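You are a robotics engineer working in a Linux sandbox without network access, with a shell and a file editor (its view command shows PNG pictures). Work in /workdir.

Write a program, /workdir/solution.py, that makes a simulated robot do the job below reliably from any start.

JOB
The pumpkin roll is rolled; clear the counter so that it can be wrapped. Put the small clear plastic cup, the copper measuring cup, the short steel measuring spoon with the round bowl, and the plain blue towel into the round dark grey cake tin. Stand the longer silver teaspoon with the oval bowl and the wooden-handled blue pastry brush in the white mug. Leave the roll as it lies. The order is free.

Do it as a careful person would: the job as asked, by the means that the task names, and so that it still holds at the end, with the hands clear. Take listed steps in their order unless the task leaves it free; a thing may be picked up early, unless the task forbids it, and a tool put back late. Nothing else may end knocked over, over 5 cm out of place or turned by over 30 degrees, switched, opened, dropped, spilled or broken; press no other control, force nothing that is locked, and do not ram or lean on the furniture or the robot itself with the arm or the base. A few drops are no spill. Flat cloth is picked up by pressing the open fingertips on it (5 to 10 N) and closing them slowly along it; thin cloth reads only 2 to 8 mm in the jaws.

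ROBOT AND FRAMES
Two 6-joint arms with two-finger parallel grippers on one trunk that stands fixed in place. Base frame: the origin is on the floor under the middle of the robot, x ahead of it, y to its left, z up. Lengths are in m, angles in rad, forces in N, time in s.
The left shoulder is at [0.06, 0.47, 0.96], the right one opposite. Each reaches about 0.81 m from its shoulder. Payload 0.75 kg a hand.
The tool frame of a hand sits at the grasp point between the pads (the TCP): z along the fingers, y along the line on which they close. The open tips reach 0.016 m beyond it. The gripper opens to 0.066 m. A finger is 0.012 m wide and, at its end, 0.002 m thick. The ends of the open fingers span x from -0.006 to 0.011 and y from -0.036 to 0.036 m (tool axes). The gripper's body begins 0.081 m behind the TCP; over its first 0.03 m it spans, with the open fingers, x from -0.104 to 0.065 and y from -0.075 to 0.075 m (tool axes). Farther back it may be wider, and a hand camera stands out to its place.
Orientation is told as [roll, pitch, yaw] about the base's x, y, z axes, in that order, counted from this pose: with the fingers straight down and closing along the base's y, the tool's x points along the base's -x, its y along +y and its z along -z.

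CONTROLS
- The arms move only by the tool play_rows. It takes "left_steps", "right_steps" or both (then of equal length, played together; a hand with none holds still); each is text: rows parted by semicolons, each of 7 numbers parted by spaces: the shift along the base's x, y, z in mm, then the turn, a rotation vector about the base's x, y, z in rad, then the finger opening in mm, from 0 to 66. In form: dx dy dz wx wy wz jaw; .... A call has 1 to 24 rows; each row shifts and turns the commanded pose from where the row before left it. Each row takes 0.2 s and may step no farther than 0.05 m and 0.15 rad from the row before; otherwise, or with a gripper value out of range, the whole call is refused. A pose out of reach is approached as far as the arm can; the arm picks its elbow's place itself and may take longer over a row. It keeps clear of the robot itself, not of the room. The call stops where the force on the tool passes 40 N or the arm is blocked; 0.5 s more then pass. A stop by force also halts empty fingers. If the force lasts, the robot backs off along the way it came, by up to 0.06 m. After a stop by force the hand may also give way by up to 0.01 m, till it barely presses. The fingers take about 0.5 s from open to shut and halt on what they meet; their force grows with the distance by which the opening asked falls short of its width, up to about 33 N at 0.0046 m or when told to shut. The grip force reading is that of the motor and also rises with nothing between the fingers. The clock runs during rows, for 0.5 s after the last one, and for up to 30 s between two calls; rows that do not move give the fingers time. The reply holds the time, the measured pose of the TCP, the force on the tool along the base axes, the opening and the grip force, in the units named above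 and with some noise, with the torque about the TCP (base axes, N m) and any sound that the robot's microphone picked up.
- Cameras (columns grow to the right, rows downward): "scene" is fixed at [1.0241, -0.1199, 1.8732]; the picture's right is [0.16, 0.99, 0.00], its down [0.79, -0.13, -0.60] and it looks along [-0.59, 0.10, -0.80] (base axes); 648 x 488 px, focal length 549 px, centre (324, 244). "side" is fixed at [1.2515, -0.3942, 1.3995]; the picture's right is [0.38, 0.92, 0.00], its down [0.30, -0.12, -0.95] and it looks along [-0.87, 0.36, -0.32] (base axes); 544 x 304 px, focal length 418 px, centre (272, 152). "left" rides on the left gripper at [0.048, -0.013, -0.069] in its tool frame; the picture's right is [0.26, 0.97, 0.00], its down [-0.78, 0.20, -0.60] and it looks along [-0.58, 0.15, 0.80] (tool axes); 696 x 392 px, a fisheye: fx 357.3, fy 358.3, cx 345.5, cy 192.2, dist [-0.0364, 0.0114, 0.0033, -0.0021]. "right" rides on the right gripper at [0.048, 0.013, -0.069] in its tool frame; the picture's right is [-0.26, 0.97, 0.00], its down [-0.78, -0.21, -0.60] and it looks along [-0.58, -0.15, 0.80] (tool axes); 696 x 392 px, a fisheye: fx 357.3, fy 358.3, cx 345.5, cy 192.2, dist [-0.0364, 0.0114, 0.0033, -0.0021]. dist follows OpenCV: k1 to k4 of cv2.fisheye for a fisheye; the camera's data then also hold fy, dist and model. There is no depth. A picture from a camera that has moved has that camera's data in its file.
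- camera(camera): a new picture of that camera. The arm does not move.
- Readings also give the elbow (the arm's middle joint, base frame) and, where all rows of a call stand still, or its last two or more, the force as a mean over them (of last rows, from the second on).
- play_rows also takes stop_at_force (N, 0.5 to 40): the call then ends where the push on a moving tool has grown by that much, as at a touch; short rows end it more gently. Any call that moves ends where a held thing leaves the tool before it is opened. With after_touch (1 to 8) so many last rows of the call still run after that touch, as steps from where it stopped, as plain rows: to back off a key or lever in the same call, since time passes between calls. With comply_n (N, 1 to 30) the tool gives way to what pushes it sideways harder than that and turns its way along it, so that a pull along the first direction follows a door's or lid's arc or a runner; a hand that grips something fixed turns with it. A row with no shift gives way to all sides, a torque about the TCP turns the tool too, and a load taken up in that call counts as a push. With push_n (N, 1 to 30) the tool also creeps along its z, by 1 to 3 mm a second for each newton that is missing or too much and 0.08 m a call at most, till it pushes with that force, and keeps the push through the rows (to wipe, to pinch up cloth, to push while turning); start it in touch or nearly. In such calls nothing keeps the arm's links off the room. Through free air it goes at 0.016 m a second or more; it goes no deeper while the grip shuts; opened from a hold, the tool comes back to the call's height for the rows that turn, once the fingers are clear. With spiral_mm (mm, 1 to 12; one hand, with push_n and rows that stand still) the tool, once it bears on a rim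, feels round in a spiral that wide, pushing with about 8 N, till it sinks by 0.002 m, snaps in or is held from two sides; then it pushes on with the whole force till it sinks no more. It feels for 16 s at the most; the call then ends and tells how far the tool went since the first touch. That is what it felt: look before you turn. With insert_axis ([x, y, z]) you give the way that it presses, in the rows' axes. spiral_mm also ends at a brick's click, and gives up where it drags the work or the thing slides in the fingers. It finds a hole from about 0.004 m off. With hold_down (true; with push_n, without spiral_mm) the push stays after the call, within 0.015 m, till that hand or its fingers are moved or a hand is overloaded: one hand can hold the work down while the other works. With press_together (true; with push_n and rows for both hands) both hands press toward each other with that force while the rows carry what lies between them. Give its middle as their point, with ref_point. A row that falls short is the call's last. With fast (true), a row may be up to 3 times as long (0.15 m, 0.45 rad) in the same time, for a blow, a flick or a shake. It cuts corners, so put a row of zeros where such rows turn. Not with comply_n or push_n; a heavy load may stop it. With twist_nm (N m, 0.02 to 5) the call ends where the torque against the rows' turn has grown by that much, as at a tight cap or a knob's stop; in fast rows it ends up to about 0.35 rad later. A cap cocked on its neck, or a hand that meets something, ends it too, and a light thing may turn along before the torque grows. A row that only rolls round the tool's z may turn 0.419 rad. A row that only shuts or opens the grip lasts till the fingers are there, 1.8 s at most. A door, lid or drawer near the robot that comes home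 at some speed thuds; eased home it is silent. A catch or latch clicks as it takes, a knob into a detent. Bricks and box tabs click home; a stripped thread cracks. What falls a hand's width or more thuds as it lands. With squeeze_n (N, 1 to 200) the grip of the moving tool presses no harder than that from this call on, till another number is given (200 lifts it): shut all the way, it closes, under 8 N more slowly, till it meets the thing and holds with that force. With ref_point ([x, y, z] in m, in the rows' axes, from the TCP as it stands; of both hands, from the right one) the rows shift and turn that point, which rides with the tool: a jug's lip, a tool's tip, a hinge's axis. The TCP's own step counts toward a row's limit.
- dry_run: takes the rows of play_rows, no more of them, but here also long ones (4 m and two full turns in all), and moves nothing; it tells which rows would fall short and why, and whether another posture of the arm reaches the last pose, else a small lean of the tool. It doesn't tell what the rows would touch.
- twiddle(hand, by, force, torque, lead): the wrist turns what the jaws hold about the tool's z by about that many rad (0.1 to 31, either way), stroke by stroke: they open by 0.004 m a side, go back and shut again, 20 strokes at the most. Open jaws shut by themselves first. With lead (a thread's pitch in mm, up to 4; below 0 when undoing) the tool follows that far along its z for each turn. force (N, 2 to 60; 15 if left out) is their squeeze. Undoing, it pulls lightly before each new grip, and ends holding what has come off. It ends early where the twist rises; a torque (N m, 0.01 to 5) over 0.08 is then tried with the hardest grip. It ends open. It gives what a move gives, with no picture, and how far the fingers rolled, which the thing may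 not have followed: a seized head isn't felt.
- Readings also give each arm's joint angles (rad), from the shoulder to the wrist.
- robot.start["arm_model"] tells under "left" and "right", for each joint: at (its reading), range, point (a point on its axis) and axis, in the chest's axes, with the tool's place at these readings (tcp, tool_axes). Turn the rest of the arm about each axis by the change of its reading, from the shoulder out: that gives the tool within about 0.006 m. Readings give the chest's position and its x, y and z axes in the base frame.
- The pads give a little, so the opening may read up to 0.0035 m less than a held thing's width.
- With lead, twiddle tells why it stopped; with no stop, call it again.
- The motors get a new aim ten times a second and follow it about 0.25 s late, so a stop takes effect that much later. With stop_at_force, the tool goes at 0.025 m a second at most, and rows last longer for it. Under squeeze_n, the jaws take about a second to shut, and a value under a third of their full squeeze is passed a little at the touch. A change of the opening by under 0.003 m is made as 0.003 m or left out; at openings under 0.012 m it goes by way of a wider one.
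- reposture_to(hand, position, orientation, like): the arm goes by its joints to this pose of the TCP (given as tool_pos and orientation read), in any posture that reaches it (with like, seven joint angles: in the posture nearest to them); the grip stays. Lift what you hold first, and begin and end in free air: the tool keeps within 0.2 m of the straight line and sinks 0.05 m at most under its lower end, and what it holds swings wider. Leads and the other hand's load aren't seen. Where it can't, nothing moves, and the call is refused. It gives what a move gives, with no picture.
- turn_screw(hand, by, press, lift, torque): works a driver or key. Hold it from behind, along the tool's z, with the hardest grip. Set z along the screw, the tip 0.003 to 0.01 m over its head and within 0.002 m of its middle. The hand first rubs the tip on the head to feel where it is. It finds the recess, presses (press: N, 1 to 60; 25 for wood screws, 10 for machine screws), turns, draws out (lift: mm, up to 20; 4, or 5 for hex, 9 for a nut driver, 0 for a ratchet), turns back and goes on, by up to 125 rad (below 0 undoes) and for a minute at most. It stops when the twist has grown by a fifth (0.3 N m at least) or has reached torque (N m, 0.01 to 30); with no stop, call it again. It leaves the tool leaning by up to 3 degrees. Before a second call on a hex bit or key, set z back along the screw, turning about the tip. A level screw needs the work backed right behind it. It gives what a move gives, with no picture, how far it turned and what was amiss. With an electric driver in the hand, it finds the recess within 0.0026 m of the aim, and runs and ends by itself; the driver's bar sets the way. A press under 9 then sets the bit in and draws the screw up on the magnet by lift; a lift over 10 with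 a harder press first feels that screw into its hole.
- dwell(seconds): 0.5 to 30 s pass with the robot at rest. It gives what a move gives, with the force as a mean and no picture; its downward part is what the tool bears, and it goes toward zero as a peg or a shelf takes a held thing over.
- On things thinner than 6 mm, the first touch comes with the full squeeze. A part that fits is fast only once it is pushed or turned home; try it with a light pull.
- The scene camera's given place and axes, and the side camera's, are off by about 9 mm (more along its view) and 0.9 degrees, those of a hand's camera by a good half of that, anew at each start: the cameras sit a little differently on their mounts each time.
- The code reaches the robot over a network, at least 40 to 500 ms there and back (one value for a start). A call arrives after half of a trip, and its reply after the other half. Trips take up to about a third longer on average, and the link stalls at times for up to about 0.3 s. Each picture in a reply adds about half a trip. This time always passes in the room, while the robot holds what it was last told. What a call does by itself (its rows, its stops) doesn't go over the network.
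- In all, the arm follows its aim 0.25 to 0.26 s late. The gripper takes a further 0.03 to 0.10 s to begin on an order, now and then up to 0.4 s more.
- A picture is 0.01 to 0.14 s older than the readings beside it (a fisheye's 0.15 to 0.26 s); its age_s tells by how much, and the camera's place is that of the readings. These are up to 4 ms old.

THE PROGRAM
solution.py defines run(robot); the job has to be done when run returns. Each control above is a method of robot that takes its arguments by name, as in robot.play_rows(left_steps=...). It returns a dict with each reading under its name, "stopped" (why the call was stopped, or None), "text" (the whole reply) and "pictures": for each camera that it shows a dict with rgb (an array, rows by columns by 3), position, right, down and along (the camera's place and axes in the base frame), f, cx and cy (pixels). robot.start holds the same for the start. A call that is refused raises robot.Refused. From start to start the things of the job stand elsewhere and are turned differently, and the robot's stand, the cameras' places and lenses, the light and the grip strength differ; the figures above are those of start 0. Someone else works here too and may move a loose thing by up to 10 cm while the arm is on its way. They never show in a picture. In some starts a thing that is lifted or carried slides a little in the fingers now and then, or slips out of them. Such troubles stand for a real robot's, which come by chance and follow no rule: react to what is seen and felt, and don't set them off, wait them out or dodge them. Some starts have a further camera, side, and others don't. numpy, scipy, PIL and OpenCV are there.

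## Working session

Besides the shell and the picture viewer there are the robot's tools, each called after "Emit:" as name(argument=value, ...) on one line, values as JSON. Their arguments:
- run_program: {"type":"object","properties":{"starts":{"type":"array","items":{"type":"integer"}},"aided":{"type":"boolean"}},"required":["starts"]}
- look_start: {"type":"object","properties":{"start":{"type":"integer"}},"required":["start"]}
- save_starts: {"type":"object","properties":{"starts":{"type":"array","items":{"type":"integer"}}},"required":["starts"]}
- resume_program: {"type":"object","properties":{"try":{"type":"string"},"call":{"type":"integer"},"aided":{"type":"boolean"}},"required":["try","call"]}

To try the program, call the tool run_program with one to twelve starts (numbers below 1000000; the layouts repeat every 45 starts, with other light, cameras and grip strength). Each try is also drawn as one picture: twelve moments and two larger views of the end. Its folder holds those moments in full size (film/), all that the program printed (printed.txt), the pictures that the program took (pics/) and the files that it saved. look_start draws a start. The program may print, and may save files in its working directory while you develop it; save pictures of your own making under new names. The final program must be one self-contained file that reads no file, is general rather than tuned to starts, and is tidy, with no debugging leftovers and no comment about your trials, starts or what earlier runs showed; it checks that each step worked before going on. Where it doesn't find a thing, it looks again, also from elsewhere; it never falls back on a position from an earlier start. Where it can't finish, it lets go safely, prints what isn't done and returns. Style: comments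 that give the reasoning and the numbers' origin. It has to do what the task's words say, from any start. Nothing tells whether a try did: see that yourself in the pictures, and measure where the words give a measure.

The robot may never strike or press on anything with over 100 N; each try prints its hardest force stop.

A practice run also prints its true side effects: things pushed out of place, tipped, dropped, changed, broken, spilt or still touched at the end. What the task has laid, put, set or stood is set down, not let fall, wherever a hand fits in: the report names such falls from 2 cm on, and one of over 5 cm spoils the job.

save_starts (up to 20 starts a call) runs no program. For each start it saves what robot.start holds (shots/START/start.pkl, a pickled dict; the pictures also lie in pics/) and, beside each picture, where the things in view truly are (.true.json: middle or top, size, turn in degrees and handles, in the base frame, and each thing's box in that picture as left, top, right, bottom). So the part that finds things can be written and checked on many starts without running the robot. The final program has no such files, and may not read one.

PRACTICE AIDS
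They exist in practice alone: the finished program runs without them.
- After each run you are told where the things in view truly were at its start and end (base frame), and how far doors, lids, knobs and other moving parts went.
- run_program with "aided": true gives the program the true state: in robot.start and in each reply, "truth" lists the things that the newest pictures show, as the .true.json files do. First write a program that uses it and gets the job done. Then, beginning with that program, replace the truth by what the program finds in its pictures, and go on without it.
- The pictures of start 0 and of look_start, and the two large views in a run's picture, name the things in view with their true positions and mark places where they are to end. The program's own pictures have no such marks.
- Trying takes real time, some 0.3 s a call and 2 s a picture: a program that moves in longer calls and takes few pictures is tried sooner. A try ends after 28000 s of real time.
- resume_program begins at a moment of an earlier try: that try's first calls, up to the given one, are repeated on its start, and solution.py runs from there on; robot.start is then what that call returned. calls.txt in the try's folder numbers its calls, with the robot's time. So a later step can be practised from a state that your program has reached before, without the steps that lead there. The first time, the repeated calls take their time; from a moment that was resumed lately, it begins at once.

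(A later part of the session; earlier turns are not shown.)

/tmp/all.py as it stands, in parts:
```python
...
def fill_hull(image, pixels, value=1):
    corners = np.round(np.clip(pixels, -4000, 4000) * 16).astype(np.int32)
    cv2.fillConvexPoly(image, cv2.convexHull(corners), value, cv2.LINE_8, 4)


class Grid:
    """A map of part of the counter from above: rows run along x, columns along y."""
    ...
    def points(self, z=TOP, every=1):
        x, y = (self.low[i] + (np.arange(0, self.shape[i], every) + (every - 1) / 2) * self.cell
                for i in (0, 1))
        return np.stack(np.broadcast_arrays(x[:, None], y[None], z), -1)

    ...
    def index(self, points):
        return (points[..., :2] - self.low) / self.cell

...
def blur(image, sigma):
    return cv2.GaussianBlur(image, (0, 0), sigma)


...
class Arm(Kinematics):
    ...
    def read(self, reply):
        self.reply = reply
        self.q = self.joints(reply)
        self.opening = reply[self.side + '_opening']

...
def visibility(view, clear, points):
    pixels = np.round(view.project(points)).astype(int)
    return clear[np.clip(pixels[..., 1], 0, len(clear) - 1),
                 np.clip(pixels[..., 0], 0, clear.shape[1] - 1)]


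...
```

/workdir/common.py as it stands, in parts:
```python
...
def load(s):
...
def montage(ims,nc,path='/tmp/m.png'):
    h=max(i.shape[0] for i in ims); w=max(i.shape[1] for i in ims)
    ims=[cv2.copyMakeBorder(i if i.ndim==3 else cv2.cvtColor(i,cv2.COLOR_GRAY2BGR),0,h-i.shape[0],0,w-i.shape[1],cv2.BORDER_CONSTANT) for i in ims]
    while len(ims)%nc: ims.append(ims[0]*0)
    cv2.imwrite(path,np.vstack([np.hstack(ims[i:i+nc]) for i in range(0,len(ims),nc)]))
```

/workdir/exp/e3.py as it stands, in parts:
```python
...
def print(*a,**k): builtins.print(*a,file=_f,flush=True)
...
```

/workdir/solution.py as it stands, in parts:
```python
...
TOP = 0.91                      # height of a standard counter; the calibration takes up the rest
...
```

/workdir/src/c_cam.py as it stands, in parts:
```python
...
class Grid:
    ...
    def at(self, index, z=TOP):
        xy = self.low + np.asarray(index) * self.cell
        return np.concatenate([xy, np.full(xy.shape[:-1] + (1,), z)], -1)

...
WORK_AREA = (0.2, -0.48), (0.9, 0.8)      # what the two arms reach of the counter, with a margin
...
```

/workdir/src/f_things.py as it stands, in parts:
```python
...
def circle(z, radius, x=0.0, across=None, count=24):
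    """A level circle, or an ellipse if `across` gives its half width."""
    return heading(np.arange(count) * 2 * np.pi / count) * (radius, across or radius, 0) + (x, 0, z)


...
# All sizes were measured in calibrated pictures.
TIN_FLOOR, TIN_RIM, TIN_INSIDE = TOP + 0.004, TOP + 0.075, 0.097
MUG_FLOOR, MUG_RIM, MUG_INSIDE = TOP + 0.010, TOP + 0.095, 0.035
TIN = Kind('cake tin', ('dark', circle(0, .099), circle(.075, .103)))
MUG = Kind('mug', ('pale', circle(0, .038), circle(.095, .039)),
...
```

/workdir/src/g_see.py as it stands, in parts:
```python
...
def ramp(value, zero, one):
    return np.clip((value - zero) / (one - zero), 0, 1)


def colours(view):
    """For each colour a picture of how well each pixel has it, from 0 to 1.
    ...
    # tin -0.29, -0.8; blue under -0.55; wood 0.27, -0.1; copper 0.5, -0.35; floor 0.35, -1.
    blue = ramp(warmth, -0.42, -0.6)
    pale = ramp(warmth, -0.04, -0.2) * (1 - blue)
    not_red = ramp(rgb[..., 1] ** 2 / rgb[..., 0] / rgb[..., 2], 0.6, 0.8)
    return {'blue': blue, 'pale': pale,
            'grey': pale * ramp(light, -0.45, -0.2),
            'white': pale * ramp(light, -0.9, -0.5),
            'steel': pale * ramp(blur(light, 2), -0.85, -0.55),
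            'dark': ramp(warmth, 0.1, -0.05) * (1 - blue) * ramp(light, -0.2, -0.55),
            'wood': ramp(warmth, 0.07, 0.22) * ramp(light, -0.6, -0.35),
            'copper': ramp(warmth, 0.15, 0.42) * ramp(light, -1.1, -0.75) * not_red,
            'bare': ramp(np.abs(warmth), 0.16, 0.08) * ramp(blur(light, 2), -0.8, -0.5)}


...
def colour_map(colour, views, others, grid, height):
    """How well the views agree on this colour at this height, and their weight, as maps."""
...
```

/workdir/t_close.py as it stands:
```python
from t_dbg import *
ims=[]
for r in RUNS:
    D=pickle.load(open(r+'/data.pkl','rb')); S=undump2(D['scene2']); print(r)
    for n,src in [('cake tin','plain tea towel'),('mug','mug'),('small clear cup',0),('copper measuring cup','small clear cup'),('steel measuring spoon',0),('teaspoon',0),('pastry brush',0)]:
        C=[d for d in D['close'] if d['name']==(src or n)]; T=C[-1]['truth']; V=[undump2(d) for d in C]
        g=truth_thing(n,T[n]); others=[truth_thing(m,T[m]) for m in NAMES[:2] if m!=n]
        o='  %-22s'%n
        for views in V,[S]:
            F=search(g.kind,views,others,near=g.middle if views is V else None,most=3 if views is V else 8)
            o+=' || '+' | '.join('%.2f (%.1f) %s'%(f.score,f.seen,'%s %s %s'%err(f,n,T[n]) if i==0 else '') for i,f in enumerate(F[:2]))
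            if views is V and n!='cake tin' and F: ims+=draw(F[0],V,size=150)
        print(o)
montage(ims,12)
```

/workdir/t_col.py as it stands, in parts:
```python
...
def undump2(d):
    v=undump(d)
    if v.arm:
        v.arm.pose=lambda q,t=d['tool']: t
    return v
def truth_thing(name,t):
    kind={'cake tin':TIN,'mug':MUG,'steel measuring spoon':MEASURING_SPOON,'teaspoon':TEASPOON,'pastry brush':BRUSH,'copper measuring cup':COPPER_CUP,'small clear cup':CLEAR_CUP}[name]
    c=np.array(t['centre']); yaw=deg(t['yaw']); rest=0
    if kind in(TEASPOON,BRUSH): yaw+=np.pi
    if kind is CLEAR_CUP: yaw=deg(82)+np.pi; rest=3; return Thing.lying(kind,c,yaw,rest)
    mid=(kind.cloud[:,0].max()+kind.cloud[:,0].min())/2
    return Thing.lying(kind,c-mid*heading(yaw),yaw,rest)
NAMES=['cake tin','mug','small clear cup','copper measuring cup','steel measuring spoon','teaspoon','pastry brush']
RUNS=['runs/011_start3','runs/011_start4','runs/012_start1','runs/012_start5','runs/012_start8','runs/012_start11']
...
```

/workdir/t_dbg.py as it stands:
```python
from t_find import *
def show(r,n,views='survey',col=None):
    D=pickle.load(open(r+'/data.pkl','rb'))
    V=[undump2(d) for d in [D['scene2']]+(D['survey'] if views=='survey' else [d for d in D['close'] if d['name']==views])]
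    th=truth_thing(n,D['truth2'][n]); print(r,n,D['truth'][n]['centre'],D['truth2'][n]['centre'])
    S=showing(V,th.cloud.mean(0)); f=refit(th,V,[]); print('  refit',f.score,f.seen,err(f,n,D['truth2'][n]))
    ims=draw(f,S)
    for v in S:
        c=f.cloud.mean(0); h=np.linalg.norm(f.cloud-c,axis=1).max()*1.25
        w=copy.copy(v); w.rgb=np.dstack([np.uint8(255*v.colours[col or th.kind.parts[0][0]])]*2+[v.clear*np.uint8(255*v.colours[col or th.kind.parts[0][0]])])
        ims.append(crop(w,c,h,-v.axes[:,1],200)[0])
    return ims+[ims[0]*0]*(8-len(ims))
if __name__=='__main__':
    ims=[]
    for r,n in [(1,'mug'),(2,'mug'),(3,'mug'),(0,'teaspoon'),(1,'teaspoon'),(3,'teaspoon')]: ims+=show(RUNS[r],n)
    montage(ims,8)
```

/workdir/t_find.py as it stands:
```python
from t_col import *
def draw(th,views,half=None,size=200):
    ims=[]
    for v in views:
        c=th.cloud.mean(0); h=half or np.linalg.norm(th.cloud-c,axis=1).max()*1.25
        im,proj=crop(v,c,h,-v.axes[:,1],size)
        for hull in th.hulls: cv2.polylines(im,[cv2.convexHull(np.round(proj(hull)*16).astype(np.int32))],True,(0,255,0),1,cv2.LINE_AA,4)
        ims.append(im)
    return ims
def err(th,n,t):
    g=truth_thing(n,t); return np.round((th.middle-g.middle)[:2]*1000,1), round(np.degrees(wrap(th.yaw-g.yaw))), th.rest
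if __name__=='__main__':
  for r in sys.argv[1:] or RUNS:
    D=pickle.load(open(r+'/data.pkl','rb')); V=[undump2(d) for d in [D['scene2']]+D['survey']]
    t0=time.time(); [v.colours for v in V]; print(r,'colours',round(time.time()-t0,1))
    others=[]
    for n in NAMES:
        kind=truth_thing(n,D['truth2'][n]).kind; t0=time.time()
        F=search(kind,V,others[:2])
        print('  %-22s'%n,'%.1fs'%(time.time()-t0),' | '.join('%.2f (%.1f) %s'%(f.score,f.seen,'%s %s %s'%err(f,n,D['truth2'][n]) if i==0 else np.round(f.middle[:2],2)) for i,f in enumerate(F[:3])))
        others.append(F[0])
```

View /tmp/m.png

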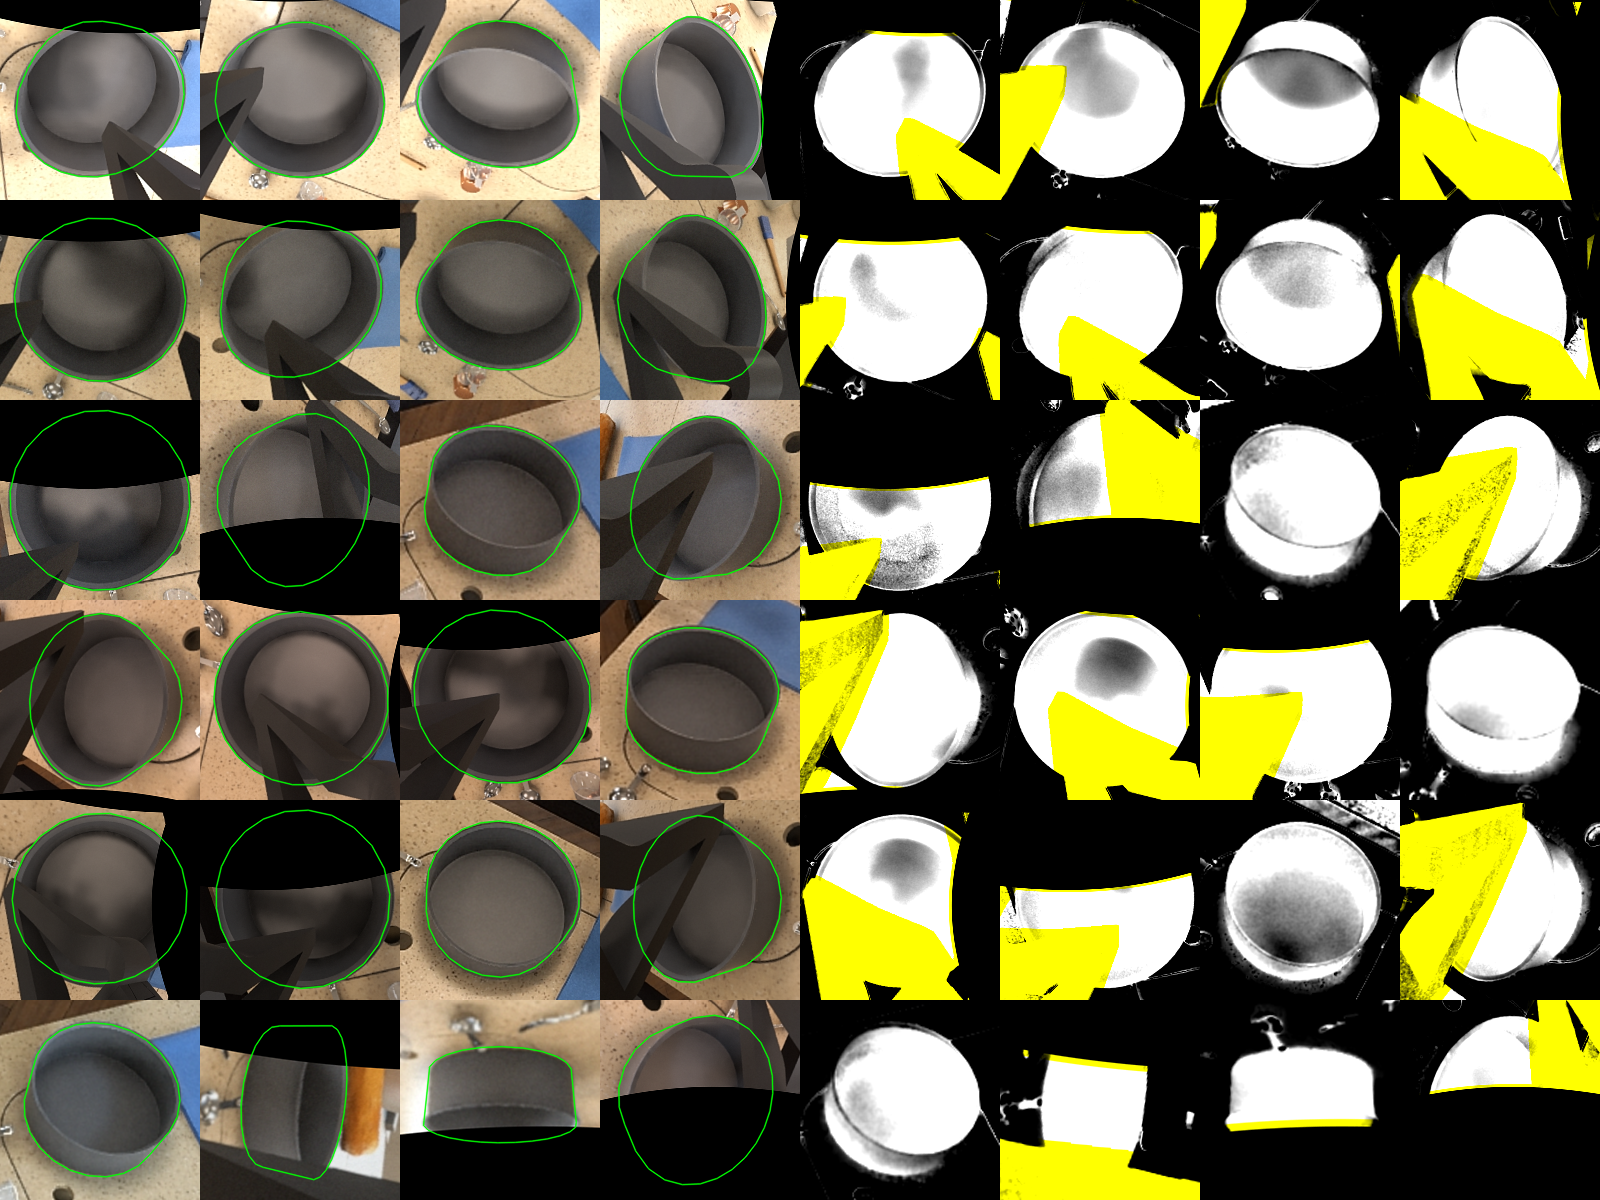

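```bash
cd /workdir && python - <<'E'
p='/workdir/src/g_see.py'; s=open(p).read()
s=s.replace("'dark': ramp(warmth, 0.1, -0.05) * (1 - blue) * ramp(light, -0.2, -0.55),","'dark': ramp(warmth, 0, -0.12) * (1 - blue) * ramp(light, 0, -0.35),")
s+='''

def find_towel(views, others):
    """Points on the largest blue patch of the counter; None if there is none of a towel's size."""
    grid = Grid(*WORK_AREA, 0.002)
    image, weights = colour_map('blue', views, others, grid, TOP + 0.004)
    blue = cv2.morphologyEx(np.uint8((image > 0.6) & (weights > 0.03)), cv2.MORPH_OPEN, np.ones((7, 7)))
    _, labels = cv2.connectedComponents(blue)
    sizes = np.bincount(labels.ravel(), blue.ravel()) * grid.cell ** 2
    # Even crumpled it covers twice the 20 square centimetres of the brush's head.
    return grid.at(np.argwhere(labels == sizes.argmax())) if sizes.max() > 0.004 else None


class Counter:
    """Where the counter is bare, and a cloud of points over whatever else stands on it."""

    def __init__(self, views, known=()):
        self.grid = grid = Grid((0.2, -0.9), (1.0, 1.0), 0.008)
        masks = [view.clear & (blur(view.colours['bare'], 2) > 0.7) for view in views]

        def free(z):
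            """Some camera sees bare counter through this point."""
            return np.any([visibility(view, mask, grid.points(z)) for view, mask in zip(views, masks)], 0)

        self.bare = free(TOP)
        # What is not bare before the counter's edge is the floor; the edge is within easy reach.
        taken = np.uint8(~self.bare & ((np.cumsum(self.bare, 0) > 1) | (grid.points()[..., 0] > 0.55)))
        for cloud in known:
            outline = np.zeros_like(taken)
            fill_hull(outline, grid.index(cloud)[:, ::-1])
            taken &= 1 - cv2.dilate(outline, np.ones((5, 5)))
        layers = []
        for z in TOP + np.arange(0.01, 0.4, 0.015):
            # Anything under 24 mm across is a groove, a hole or a speck.
            taken = cv2.morphologyEx(taken & ~free(z), cv2.MORPH_OPEN, np.ones((3, 3)))
            layers.append(grid.at(np.argwhere(taken), z))
        self.cloud = np.vstack(layers)
'''
open(p,'w').write(s)
p='/workdir/src/f_things.py'; s=open(p).read()
s=s.replace("TOP + 0.075, 0.097","TOP + 0.075, 0.095").replace("circle(0, .099), circle(.075, .103)","circle(0, .098), circle(.075, .103)")
open(p,'w').write(s)
E
cat > t_clut.py <<'E'
from t_find import *
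ims=[]
for r in RUNS[1:]:
    D=pickle.load(open(r+'/data.pkl','rb')); V=[undump2(d) for d in [D['scene2']]+D['survey']]
    th=[truth_thing(n,D['truth2'][n]) for n in NAMES]
    for views in V[:1],V,V[:1]+[undump2(d) for d in D['close'][:2]]:
        tw=find_towel(views,th); print(r,len(tw)*4e-6,tw.mean(0),D['truth2']['plain tea towel']['centre'])
    for views,known in (V[:1],[]),(V,[t.cloud for t in th]+[tw]):
        t0=time.time(); C=Counter(views,known); print(time.time()-t0,len(C.cloud))
        H=np.zeros(C.grid.shape); i=np.round(C.grid.index(C.cloud)).astype(int); H[i[:,0],i[:,1]]=C.cloud[:,2]-TOP
        im=cv2.applyColorMap(np.uint8(H/.4*255),cv2.COLORMAP_TURBO); im[H==0]=0; im[C.bare&(H==0)]=(150,170,190)
        for t in th:
            i=np.round(C.grid.index(t.cloud)).astype(int); im[i[:,0],i[:,1]]=(255,255,255)
        ims.append(cv2.resize(im,None,fx=3,fy=3,interpolation=0))
montage(ims,2)
E
python t_clut.py; python t_close.py | grep -E "tin|mug|clear"
```

```text
runs/011_start4 0.03158 [0.473 0.56  0.91 ] [0.469, 0.56, 0.912]
runs/011_start4 0.031956 [0.472 0.559 0.91 ] [0.469, 0.56, 0.912]
runs/011_start4 0.031779999999999996 [0.472 0.559 0.91 ] [0.469, 0.56, 0.912]
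0.060796499252319336 294504
0.8713769912719727 163983
runs/012_start1 0.029868 [0.522 0.522 0.91 ] [0.519, 0.51, 0.912]
runs/012_start1 0.029515999999999997 [0.521 0.522 0.91 ] [0.519, 0.51, 0.912]
runs/012_start1 0.03184 [0.518 0.517 0.91 ] [0.519, 0.51, 0.912]
0.05319023132324219 283192
0.8460123538970947 179798
runs/012_start5 0.027084 [0.475 0.474 0.91 ] [0.469, 0.46, 0.912]
runs/012_start5 0.027048 [0.475 0.474 0.91 ] [0.469, 0.46, 0.912]
runs/012_start5 0.032223999999999996 [0.467 0.463 0.91 ] [0.469, 0.46, 0.912]
0.037539005279541016 266904
0.6378707885742188 124700
runs/012_start8 0.026476 [0.457 0.5   0.91 ] [0.469, 0.51, 0.912]
runs/012_start8 0.026476 [0.457 0.5   0.91 ] [0.469, 0.51, 0.912]
runs/012_start8 0.032188 [0.471 0.506 0.91 ] [0.469, 0.51, 0.912]
0.03949904441833496 316003
0.6370754241943359 136360
runs/012_start11 0.030032 [0.527 0.563 0.91 ] [0.519, 0.56, 0.912]
runs/012_start11 0.030084 [0.527 0.563 0.91 ] [0.519, 0.56, 0.912]
runs/012_start11 0.031708 [0.522 0.559 0.91 ] [0.519, 0.56, 0.912]
0.03854012489318848 274958
0.6136090755462646 159838
  cake tin               || 0.42 (0.8) [4.5 2. ] -90 0 || 0.31 (0.4) [6.  2.5] -90 0 | 0.09 (0.2) 
  mug                    || 0.54 (1.4) [4. 2.] 1 0 | 0.14 (0.4)  || 0.40 (0.4) [1.4 0.4] 0 0 | 0.13 (0.5) 
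  small clear cup        || 0.60 (1.7) [2. 3.] 1 3 | 0.30 (0.4)  || 0.48 (0.4) [2.  3.5] 5 4 | 0.37 (0.4) 
  cake tin               || 0.39 (0.9) [ 0.5 -1.5] -90 0 || 0.33 (0.3) [-1.5 -2.5] -90 0 | 0.11 (0.3) 
  mug                    || 0.57 (1.5) [ 0.5 -3. ] 0 0 | 0.09 (0.8)  || 0.36 (0.4) [-3.  -3.1] 0 0 | 0.12 (0.2) 
  small clear cup        || 0.57 (1.7) [-1.  -0.5] 4 3 | 0.11 (1.1)  || 0.31 (0.3) [ 220.5 -416. ] -139 0 | 0.29 (0.4) 
  cake tin               || 0.43 (0.7) [-1.5 10.5] -90 0 || 0.34 (0.3) [-3.  6.] -90 0 | 0.15 (0.2) 
  mug                    || 0.56 (1.6) [2. 6.] 0 0 | 0.16 (0.3)  || 0.38 (0.4) [0.6 5.6] 0 0 | 0.13 (0.4) 
  small clear cup        || 0.60 (1.7) [-2.   8.5] 1 3 | 0.26 (0.8)  || 0.38 (0.3) [-3.   9.5] -1 4 | 0.26 (0.4) 
  cake tin               || 0.22 (0.8) [ 4.5 -9.5] -90 0 || 0.32 (0.3) [-1.   3.5] -90 0 | 0.13 (0.4) 
  mug                    || 0.57 (1.6) [1.5 2.5] 1 0 | 0.06 (0.8)  || 0.36 (0.4) [1.5 2.7] 1 0 | 0.16 (0.3) 
  small clear cup        || 0.57 (1.7) [-0.5  4. ] 4 3 | 0.24 (0.6)  || 0.33 (0.2) [ 256. -286.] -48 0 | 0.29 (0.4) 
  cake tin               || 0.49 (0.9) [ 3.5 -2. ] -90 0 || 0.37 (0.4) [ 0. -2.] -90 0 | 0.13 (0.3) 
  mug                    || 0.54 (1.6) [-4.5 -6.5] 0 0 | 0.12 (0.4)  || 0.38 (0.4) [-5.9 -8.1] 0 0 | 0.11 (0.4) 
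  small clear cup        || 0.65 (1.7) [-2.5 -3.5] 1 3 | 0.22 (1.7)  || 0.48 (0.4) [-3.5 -4. ] 1 3 | 0.37 (0.4) 
  cake tin               || 0.34 (0.9) [6.5 2. ] -90 0 || 0.31 (0.3) [ 2.5 -2. ] -90 0 | 0.12 (0.2) 
  mug                    || 0.53 (1.7) [2.5 0.5] 0 0 | 0.13 (0.5)  || 0.37 (0.4) [-0.1  0.6] 1 0 | 0.11 (0.3) 
  small clear cup        || 0.54 (1.7) [0. 1.] 1 3 | 0.22 (0.6)  || 0.38 (0.3) [0.5 2. ] -1 4 | 0.29 (0.3) 
```

```bash
cd /workdir && python t_clut.py >/dev/null
```

```text
(no output)
```

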